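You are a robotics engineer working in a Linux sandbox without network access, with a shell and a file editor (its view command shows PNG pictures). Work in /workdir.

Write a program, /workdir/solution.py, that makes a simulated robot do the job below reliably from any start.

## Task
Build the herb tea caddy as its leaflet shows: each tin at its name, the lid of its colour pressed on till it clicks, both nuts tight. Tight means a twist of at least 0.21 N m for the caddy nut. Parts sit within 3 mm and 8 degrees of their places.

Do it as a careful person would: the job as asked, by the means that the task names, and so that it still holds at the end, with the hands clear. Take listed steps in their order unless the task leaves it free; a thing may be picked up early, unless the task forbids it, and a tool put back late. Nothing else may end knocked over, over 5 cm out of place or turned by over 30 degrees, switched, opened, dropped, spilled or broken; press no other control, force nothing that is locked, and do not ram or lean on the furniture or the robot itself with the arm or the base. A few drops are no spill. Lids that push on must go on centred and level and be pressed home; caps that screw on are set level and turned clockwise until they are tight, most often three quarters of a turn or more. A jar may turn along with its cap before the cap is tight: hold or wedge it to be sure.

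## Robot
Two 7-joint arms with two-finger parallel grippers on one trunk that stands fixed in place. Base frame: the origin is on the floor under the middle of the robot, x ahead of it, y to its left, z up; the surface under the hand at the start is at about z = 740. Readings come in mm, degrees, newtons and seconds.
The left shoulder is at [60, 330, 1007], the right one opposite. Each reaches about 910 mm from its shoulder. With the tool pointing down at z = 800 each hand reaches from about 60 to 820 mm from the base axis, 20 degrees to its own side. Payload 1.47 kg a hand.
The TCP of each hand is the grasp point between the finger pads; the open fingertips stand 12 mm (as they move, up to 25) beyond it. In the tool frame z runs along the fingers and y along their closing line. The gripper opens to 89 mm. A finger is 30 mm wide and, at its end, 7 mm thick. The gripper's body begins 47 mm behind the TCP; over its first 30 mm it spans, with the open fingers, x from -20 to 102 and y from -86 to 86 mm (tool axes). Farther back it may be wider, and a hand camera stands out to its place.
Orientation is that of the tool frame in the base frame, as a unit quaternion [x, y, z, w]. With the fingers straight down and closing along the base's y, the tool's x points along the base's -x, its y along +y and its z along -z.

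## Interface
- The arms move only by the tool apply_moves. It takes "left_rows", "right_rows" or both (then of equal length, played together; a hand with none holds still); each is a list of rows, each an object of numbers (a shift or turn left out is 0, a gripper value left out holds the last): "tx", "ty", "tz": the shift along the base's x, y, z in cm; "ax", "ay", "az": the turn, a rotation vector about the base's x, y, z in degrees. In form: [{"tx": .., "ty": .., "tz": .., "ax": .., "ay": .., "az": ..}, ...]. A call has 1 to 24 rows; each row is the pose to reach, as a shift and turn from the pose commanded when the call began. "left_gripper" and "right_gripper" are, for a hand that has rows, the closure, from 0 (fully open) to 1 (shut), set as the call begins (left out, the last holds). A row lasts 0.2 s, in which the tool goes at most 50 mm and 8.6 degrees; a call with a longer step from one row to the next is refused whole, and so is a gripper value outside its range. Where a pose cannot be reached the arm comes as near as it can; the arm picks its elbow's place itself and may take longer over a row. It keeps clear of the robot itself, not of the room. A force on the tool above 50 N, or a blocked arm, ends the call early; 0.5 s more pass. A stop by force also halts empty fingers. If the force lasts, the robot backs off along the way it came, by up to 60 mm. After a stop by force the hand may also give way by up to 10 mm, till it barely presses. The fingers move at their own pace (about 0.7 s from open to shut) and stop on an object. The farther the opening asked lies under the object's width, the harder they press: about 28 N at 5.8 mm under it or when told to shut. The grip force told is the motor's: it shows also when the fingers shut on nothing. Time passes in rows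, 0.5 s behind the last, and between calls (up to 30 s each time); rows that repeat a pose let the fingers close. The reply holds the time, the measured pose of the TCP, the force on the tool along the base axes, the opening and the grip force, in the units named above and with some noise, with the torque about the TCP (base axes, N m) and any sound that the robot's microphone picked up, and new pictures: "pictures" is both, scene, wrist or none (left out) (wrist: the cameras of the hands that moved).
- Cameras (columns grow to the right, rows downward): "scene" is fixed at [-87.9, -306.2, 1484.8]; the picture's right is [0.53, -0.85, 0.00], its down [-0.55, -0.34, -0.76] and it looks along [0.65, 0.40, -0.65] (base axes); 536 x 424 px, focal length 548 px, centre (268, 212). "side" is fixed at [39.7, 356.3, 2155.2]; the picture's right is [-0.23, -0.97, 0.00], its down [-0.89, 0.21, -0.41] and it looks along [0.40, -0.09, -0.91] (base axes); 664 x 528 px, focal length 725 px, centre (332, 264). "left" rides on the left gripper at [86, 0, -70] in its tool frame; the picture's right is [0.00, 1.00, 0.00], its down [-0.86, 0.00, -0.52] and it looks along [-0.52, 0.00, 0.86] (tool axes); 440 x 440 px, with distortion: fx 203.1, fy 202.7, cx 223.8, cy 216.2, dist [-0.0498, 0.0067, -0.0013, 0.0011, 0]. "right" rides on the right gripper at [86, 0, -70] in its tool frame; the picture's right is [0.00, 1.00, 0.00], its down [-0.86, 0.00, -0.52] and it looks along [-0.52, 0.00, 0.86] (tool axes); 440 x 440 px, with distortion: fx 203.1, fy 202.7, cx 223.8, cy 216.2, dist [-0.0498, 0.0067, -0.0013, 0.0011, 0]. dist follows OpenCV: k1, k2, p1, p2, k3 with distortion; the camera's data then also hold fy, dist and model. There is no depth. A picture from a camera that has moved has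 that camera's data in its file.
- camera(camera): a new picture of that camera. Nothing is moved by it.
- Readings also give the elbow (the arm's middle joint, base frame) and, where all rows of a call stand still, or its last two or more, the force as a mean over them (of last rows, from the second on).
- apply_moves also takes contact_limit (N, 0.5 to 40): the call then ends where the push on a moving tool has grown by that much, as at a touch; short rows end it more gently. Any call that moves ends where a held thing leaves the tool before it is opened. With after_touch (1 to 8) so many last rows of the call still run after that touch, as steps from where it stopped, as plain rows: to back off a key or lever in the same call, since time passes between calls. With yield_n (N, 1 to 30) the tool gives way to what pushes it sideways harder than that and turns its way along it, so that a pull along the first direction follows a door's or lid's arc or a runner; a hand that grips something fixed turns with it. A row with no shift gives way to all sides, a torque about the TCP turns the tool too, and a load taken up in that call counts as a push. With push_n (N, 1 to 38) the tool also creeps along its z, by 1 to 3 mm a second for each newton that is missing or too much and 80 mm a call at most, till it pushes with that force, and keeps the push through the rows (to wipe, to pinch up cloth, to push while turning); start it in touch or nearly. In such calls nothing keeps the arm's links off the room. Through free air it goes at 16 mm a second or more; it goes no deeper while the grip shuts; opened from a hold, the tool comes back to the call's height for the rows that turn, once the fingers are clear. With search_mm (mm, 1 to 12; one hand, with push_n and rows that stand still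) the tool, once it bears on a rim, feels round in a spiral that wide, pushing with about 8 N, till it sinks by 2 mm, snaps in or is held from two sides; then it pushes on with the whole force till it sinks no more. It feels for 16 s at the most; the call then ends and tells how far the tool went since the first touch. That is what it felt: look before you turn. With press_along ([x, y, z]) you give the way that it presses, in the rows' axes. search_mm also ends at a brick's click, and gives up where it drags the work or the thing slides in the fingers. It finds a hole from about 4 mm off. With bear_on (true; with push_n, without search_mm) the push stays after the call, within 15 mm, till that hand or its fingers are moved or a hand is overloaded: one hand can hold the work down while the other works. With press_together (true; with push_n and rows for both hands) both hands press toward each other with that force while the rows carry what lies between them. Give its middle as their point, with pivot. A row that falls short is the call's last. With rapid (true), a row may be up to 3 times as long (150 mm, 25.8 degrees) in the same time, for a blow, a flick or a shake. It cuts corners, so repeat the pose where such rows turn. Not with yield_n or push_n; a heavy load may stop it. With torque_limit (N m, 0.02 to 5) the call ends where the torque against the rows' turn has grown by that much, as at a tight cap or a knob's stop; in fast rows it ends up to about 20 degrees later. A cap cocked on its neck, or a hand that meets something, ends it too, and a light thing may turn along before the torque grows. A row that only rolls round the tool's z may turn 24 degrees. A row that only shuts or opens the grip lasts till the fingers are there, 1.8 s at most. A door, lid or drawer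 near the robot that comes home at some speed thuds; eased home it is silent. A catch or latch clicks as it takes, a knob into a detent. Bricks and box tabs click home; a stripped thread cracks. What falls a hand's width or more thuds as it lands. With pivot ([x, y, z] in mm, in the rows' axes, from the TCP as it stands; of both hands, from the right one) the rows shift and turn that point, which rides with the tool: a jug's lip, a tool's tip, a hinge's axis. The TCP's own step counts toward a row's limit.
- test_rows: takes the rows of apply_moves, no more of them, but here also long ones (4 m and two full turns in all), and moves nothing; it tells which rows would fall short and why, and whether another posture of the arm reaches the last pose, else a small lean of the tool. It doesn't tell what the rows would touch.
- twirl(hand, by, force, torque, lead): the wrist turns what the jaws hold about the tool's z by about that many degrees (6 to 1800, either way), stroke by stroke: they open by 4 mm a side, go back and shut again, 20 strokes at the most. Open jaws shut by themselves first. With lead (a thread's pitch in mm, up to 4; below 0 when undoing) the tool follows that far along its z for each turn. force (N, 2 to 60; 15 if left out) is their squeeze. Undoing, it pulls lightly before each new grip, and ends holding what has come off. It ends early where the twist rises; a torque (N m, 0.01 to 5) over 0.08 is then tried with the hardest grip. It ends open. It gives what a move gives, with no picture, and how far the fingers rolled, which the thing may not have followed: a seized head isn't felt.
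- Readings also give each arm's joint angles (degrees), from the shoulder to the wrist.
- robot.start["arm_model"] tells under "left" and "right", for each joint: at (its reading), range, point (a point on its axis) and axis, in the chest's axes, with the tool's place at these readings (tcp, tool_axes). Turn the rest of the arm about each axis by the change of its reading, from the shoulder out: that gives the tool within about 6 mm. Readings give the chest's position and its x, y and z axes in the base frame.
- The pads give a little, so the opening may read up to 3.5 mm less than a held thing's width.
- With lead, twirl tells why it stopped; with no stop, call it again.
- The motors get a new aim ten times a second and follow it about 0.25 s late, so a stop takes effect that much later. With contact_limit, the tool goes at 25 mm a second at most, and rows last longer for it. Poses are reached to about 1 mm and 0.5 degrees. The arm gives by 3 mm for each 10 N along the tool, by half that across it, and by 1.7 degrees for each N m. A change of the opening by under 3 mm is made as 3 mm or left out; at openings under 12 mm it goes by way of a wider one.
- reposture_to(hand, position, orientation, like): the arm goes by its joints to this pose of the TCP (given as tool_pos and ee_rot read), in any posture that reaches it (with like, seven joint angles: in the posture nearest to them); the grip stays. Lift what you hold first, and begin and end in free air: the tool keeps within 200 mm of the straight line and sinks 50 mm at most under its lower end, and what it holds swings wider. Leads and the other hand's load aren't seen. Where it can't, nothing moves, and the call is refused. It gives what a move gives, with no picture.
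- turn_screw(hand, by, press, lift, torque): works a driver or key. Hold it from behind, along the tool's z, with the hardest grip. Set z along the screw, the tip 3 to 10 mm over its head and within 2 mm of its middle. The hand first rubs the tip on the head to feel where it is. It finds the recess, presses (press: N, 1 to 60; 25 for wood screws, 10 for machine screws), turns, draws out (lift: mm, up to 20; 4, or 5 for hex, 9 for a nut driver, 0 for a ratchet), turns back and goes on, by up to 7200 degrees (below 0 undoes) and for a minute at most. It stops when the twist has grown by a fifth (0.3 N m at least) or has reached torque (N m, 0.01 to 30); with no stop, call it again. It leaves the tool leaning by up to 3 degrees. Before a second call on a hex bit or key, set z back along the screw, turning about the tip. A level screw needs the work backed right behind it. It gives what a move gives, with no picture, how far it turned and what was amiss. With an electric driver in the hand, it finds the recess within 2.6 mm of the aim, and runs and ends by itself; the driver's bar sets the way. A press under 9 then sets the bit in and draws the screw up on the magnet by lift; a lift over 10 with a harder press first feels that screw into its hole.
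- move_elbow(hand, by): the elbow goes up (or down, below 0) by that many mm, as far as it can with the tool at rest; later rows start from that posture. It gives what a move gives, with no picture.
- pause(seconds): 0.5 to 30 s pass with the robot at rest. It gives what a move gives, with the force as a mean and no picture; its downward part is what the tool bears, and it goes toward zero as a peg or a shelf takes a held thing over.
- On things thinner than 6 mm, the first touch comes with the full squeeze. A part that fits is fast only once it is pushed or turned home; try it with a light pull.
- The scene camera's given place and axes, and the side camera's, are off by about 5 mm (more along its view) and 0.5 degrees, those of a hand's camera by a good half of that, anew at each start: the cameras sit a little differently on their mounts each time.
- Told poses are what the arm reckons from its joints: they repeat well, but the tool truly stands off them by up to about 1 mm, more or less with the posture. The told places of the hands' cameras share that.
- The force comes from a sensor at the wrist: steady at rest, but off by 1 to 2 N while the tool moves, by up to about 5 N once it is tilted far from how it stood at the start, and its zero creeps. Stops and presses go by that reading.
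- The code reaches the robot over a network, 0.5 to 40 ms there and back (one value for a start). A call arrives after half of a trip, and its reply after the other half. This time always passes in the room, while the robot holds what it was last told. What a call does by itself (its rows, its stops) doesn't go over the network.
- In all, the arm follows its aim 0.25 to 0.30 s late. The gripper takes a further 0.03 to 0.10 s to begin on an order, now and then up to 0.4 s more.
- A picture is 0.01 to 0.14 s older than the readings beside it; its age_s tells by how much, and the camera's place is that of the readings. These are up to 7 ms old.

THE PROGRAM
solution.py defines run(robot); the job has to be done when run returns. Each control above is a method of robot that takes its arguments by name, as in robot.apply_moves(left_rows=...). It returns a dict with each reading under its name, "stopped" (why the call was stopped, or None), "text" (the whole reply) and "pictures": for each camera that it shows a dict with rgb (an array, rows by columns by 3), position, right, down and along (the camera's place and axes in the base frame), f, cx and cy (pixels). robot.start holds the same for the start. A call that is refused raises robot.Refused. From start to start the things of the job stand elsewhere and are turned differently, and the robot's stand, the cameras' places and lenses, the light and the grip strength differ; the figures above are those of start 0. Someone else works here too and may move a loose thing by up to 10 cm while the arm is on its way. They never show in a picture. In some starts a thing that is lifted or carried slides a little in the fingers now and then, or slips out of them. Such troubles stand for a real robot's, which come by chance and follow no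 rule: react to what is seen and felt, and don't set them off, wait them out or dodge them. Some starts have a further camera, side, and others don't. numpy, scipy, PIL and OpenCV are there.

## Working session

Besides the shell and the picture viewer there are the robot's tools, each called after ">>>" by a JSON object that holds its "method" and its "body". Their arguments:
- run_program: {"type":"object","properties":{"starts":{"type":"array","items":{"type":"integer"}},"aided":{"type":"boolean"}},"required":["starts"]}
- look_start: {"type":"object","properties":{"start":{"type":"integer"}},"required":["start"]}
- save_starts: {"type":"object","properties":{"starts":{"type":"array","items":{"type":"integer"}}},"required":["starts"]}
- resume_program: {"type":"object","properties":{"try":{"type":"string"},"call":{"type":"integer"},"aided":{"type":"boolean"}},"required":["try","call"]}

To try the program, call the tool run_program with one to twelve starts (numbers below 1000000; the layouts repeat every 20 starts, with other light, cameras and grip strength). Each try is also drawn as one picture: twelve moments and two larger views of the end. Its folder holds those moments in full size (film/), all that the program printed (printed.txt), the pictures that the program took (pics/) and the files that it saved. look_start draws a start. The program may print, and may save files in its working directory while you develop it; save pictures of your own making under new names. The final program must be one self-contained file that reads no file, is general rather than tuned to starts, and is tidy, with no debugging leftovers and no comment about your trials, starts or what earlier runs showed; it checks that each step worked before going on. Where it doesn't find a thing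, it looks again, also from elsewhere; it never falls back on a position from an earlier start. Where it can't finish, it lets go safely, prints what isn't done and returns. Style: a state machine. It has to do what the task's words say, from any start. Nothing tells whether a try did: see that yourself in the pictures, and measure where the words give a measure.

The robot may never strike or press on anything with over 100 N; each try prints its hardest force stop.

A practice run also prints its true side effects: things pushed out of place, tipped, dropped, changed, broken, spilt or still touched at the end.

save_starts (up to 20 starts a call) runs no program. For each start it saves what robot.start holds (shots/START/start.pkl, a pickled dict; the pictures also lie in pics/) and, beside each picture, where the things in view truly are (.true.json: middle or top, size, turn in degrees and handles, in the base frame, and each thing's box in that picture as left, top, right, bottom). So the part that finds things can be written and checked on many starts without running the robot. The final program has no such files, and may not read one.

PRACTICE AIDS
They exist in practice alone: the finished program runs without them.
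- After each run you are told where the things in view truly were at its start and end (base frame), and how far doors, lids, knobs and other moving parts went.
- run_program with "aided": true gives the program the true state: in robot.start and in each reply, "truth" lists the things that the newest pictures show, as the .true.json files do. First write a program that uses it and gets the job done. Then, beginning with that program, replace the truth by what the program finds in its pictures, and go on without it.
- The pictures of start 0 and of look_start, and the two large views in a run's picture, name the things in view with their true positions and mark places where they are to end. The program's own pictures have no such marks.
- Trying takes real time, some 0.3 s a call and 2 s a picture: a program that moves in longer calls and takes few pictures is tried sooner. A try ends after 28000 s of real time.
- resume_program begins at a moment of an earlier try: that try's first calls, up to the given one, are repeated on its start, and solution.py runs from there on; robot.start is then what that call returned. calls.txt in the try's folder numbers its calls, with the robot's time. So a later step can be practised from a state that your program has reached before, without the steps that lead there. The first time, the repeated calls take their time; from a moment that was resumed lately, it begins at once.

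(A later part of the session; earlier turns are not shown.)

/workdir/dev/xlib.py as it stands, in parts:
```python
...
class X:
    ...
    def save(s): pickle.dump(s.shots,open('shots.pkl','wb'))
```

View /workdir/runs/055_start191/film.png

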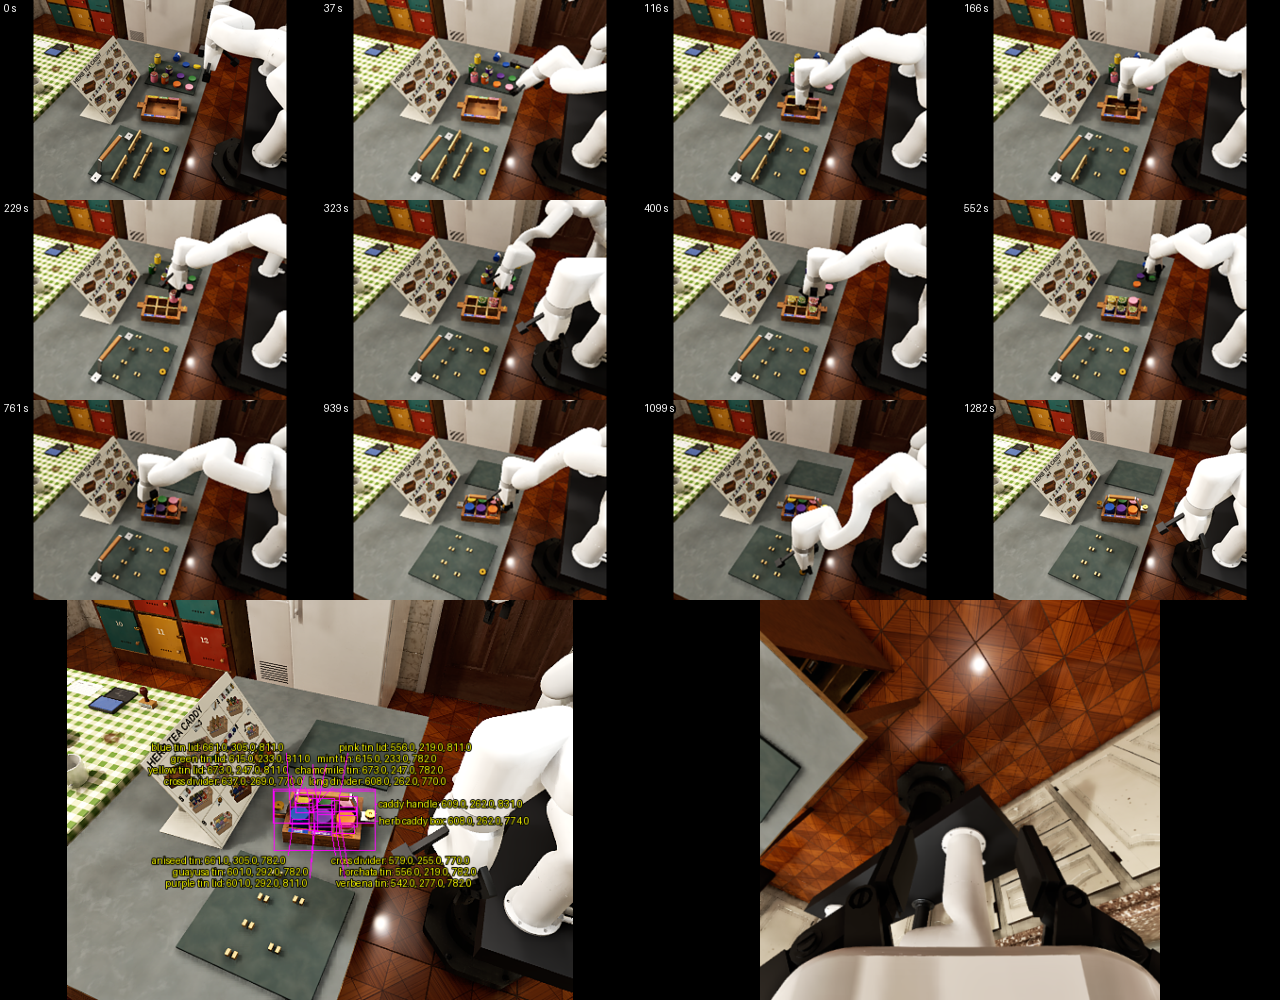

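```bash
cd /workdir && ls runs/055_start192/film; ls runs/055_start192/pics | tail -5; python - <<'E'
from PIL import Image
import glob
ims=[]
for s in (191,192,193,194):
    f=sorted(glob.glob(f'runs/055_start{s}/pics/*.png'))
    print(s,f[-3:])
    ims.append([Image.open(x).convert('RGB').resize((400,400)) for x in f[-2:]])
W=Image.new('RGB',(1600,800))
for i,p in enumerate(ims):
    for j,im in enumerate(p): W.paste(im,(400*i,400*j))
W.save('/tmp/end055.png')
E
grep -n -i "twirl" -A28 solution.py | sed -n 1,110p
```

```text
00_0s.png
01_37s.png
02_111s.png
03_176s.png
04_250s.png
05_347s.png
06_502s.png
07_689s.png
08_896s.png
09_1105s.png
10_1292s.png
11_1462s.png
787_left.png
792_left.json
792_left.png
884_left.json
884_left.png
191 ['runs/055_start191/pics/702_left.png', 'runs/055_start191/pics/707_left.png', 'runs/055_start191/pics/798_left.png']
192 ['runs/055_start192/pics/787_left.png', 'runs/055_start192/pics/792_left.png', 'runs/055_start192/pics/884_left.png']
193 ['runs/055_start193/pics/705_left.png', 'runs/055_start193/pics/710_left.png', 'runs/055_start193/pics/804_left.png']
194 ['runs/055_start194/pics/702_left.png', 'runs/055_start194/pics/708_left.png', 'runs/055_start194/pics/800_left.png']
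1073:        text = self.link.act("twirl", hand=self.name, by=20, force=40, torque=torque)["text"]
1074-        self.aim = self.pose
1075-        return "rose to the torque" in text
1076-
1077-
1078-# ---------------------------------------------------------------- the parts and the scene
1079-
1080-AREA = ((330, -560), (1000, 860))
1081-BACK_AREA = ((680, -330), (1100, 680))
1082-MARGIN = 15.0
1083-APPROACH = 70.0
1084-STROKE = 27.0
1085-MEETING = np.array([560.0, 0.0, 880.0])
1086-
1087-
1088-@dataclass(frozen=True)
1089-class Handling:
1090-    """How a kind of part is taken and put in. Lengths are in mm, angles in degrees, forces in N."""
1091-
1092-    depth: float                    # of the fingertips below its top
1093-    release: float                  # the opening beyond its width when it is let go
1094-    hover: float                    # above its place, for the last look
1095-    touch: float                    # the push that counts as a touch
1096-    wiggle: tuple                   # shift, turn and push with which it feels its way in
1097-    held: tuple = HELD_FAST         # how far its pose in the fingers may be off
1098-    short: float = 2.8              # how far above its place the hand may stop
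1099-    sink: float = 0                 # how far it still has to go down once it has been put in
1100-    spins: tuple = (0, 180)         # the turns in which it fits its place
1101-    leans: tuple = (0, -8, 8)       # of the fingers about their closing line
```

View /tmp/end055.png

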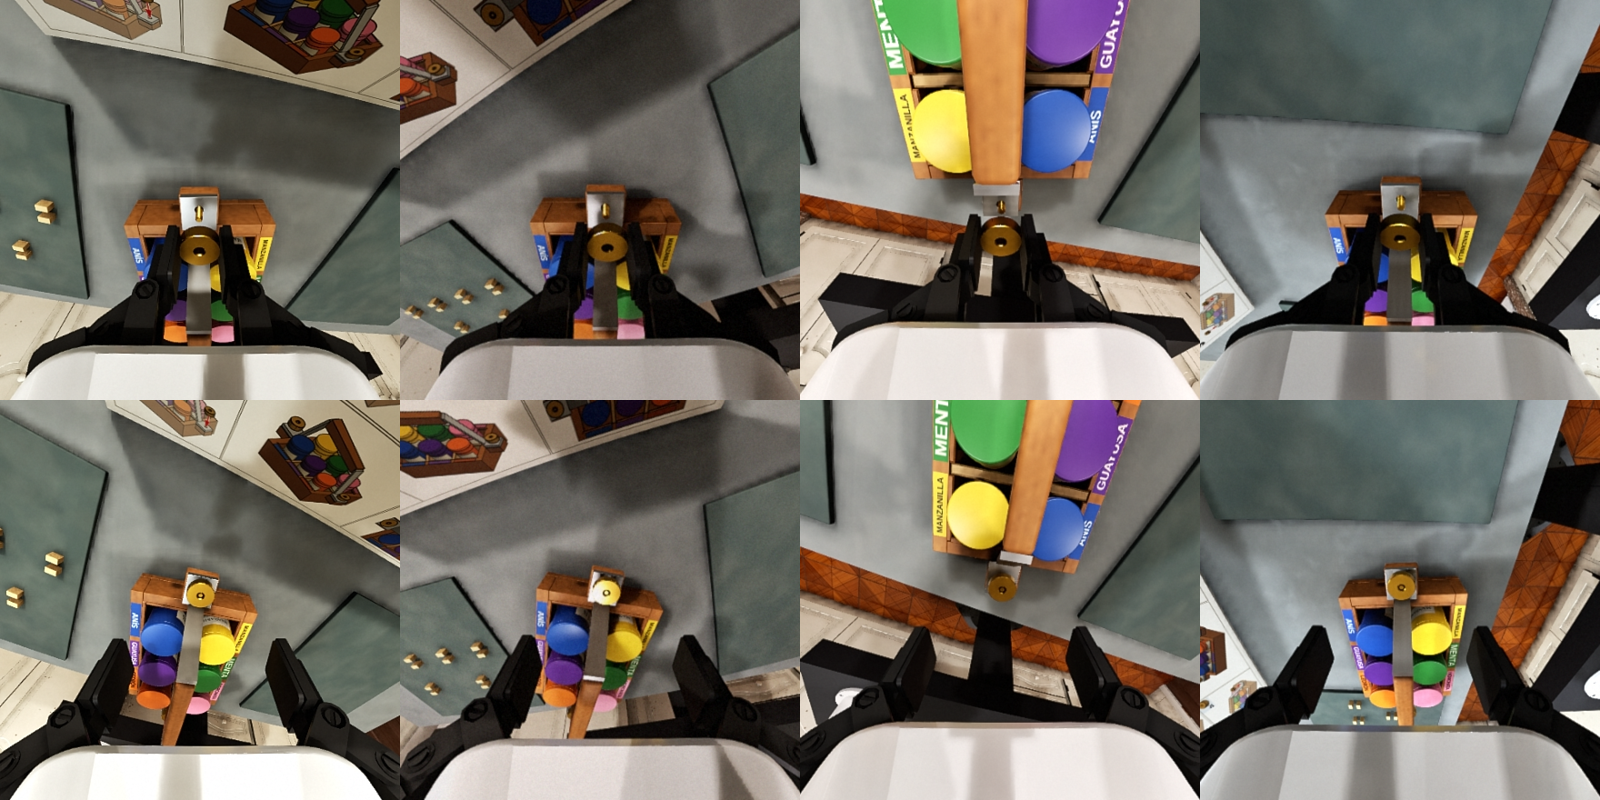

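```bash
cd /workdir && cat runs/054_start187/printed.txt; sed -n 52,66p runs/054_start187/calls.txt; ls runs/054_start187/pics/*.png | sed -n 1,24p; python - <<'E'
from PIL import Image
import glob
f=sorted(glob.glob('runs/055_start193/pics/*.png'))
a=[x for x in f if 600<int(x.split('/')[-1][:3])<704][-4:]
print(a)
b=['runs/054_start187/pics/%s_left.png'%n for n in ('057','076','079','085')]
W=Image.new('RGB',(1760,880))
for i,x in enumerate(a): W.paste(Image.open(x).convert('RGB').resize((440,440)),(440*i,0))
for i,x in enumerate(b): W.paste(Image.open(x).convert('RGB').resize((440,440)),(440*i,440))
W.save('/tmp/chk193_187.png')
E
md5sum solution.py runs/055_start194/solution.py runs/054_start184/solution.py; grep -n "open(\|truth\|pickle\|imread\|import " solution.py
```

```text
long divider: stopped in row 13 (left hand): the force on the tool passed its limit at 50 N (the readings are from after the stop); the commanded pose is now the measured one
The caddy is built.
52 123.7 s apply_moves
53 125.7 s apply_moves
54 127.1 s apply_moves
55 128.3 s apply_moves
56 130.3 s apply_moves
57 131.2 s apply_moves
58 132.2 s apply_moves
59 135.2 s apply_moves
60 136.4 s apply_moves
61 137.8 s apply_moves
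62 137.8 s camera
63 139.3 s apply_moves
64 142.0 s apply_moves
65 142.1 s camera
66 143.3 s apply_moves
runs/054_start187/pics/000_left.png
runs/054_start187/pics/000_right.png
runs/054_start187/pics/000_scene.png
runs/054_start187/pics/000_side.png
runs/054_start187/pics/009_right.png
runs/054_start187/pics/011_right.png
runs/054_start187/pics/013_right.png
runs/054_start187/pics/015_right.png
runs/054_start187/pics/018_right.png
runs/054_start187/pics/021_left.png
runs/054_start187/pics/024_left.png
runs/054_start187/pics/026_left.png
runs/054_start187/pics/028_left.png
runs/054_start187/pics/031_left.png
runs/054_start187/pics/033_left.png
runs/054_start187/pics/036_left.png
runs/054_start187/pics/038_left.png
runs/054_start187/pics/042_left.png
runs/054_start187/pics/046_left.png
runs/054_start187/pics/050_left.png
runs/054_start187/pics/057_left.png
runs/054_start187/pics/076_left.png
runs/054_start187/pics/079_left.png
runs/054_start187/pics/085_left.png
['runs/055_start193/pics/605_left.png', 'runs/055_start193/pics/700_left.png', 'runs/055_start193/pics/702_left.png']
8fbb67efcbe61656382fcdf55f7b99ef  solution.py
8fbb67efcbe61656382fcdf55f7b99ef  runs/055_start194/solution.py
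8fbb67efcbe61656382fcdf55f7b99ef  runs/054_start184/solution.py
1:import collections
2:import contextlib
3:import functools
4:import itertools
5:import math
6:import operator
7:from dataclasses import dataclass
9:import cv2
10:import numpy as np
11:from scipy.spatial.transform import Rotation
```

View /tmp/chk193_187.png

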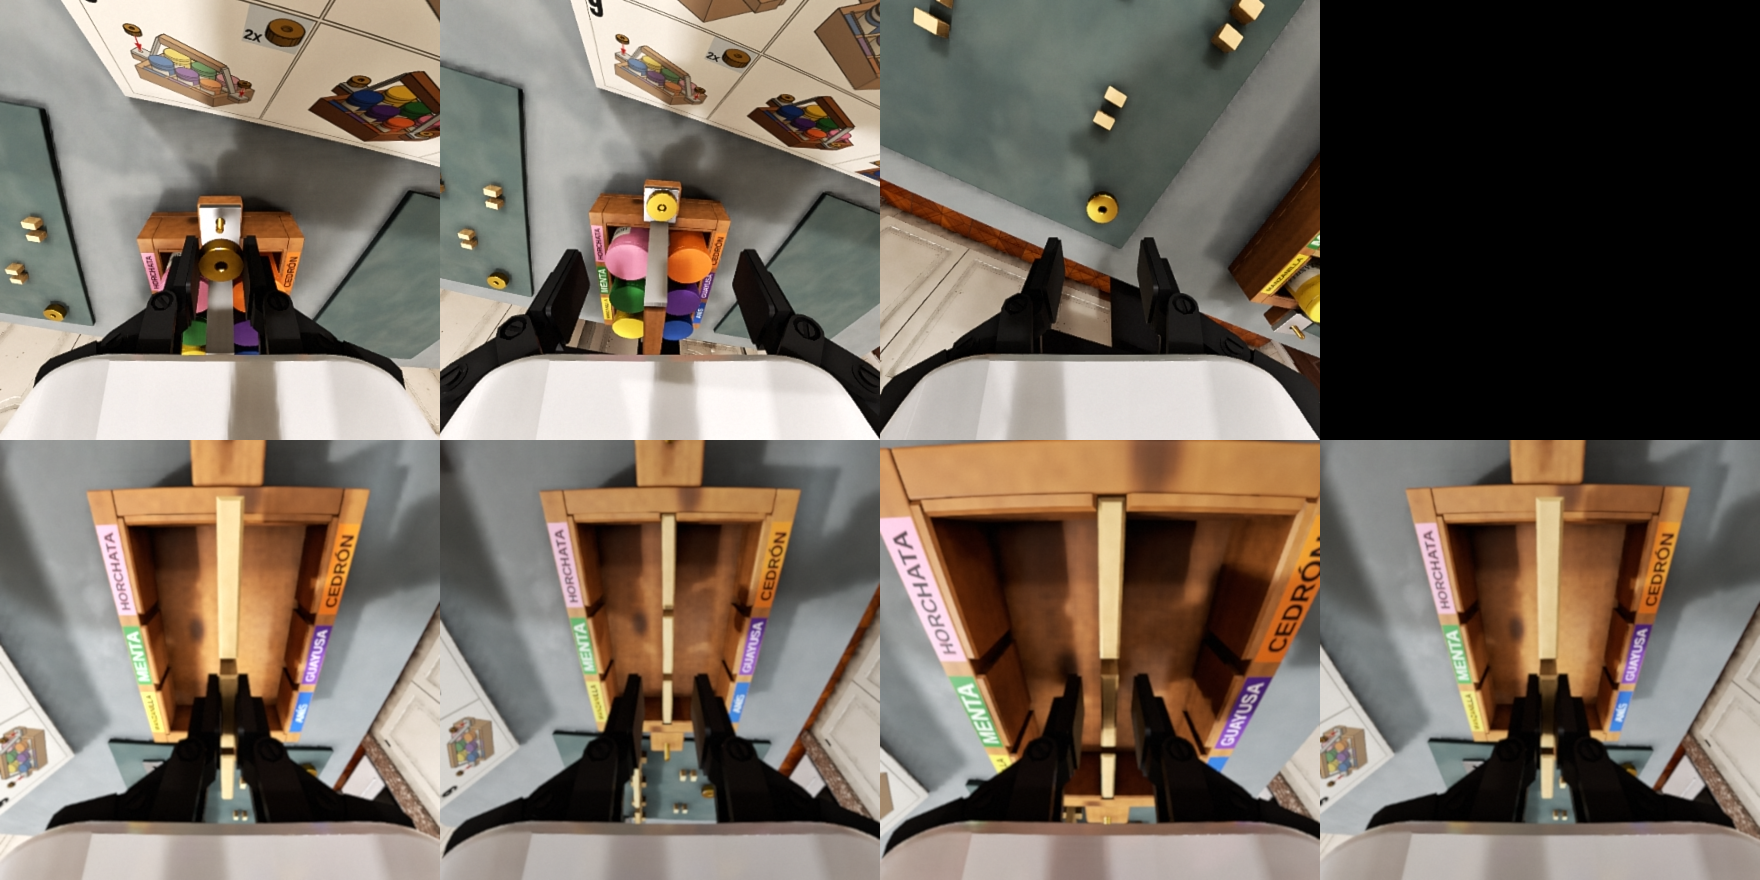

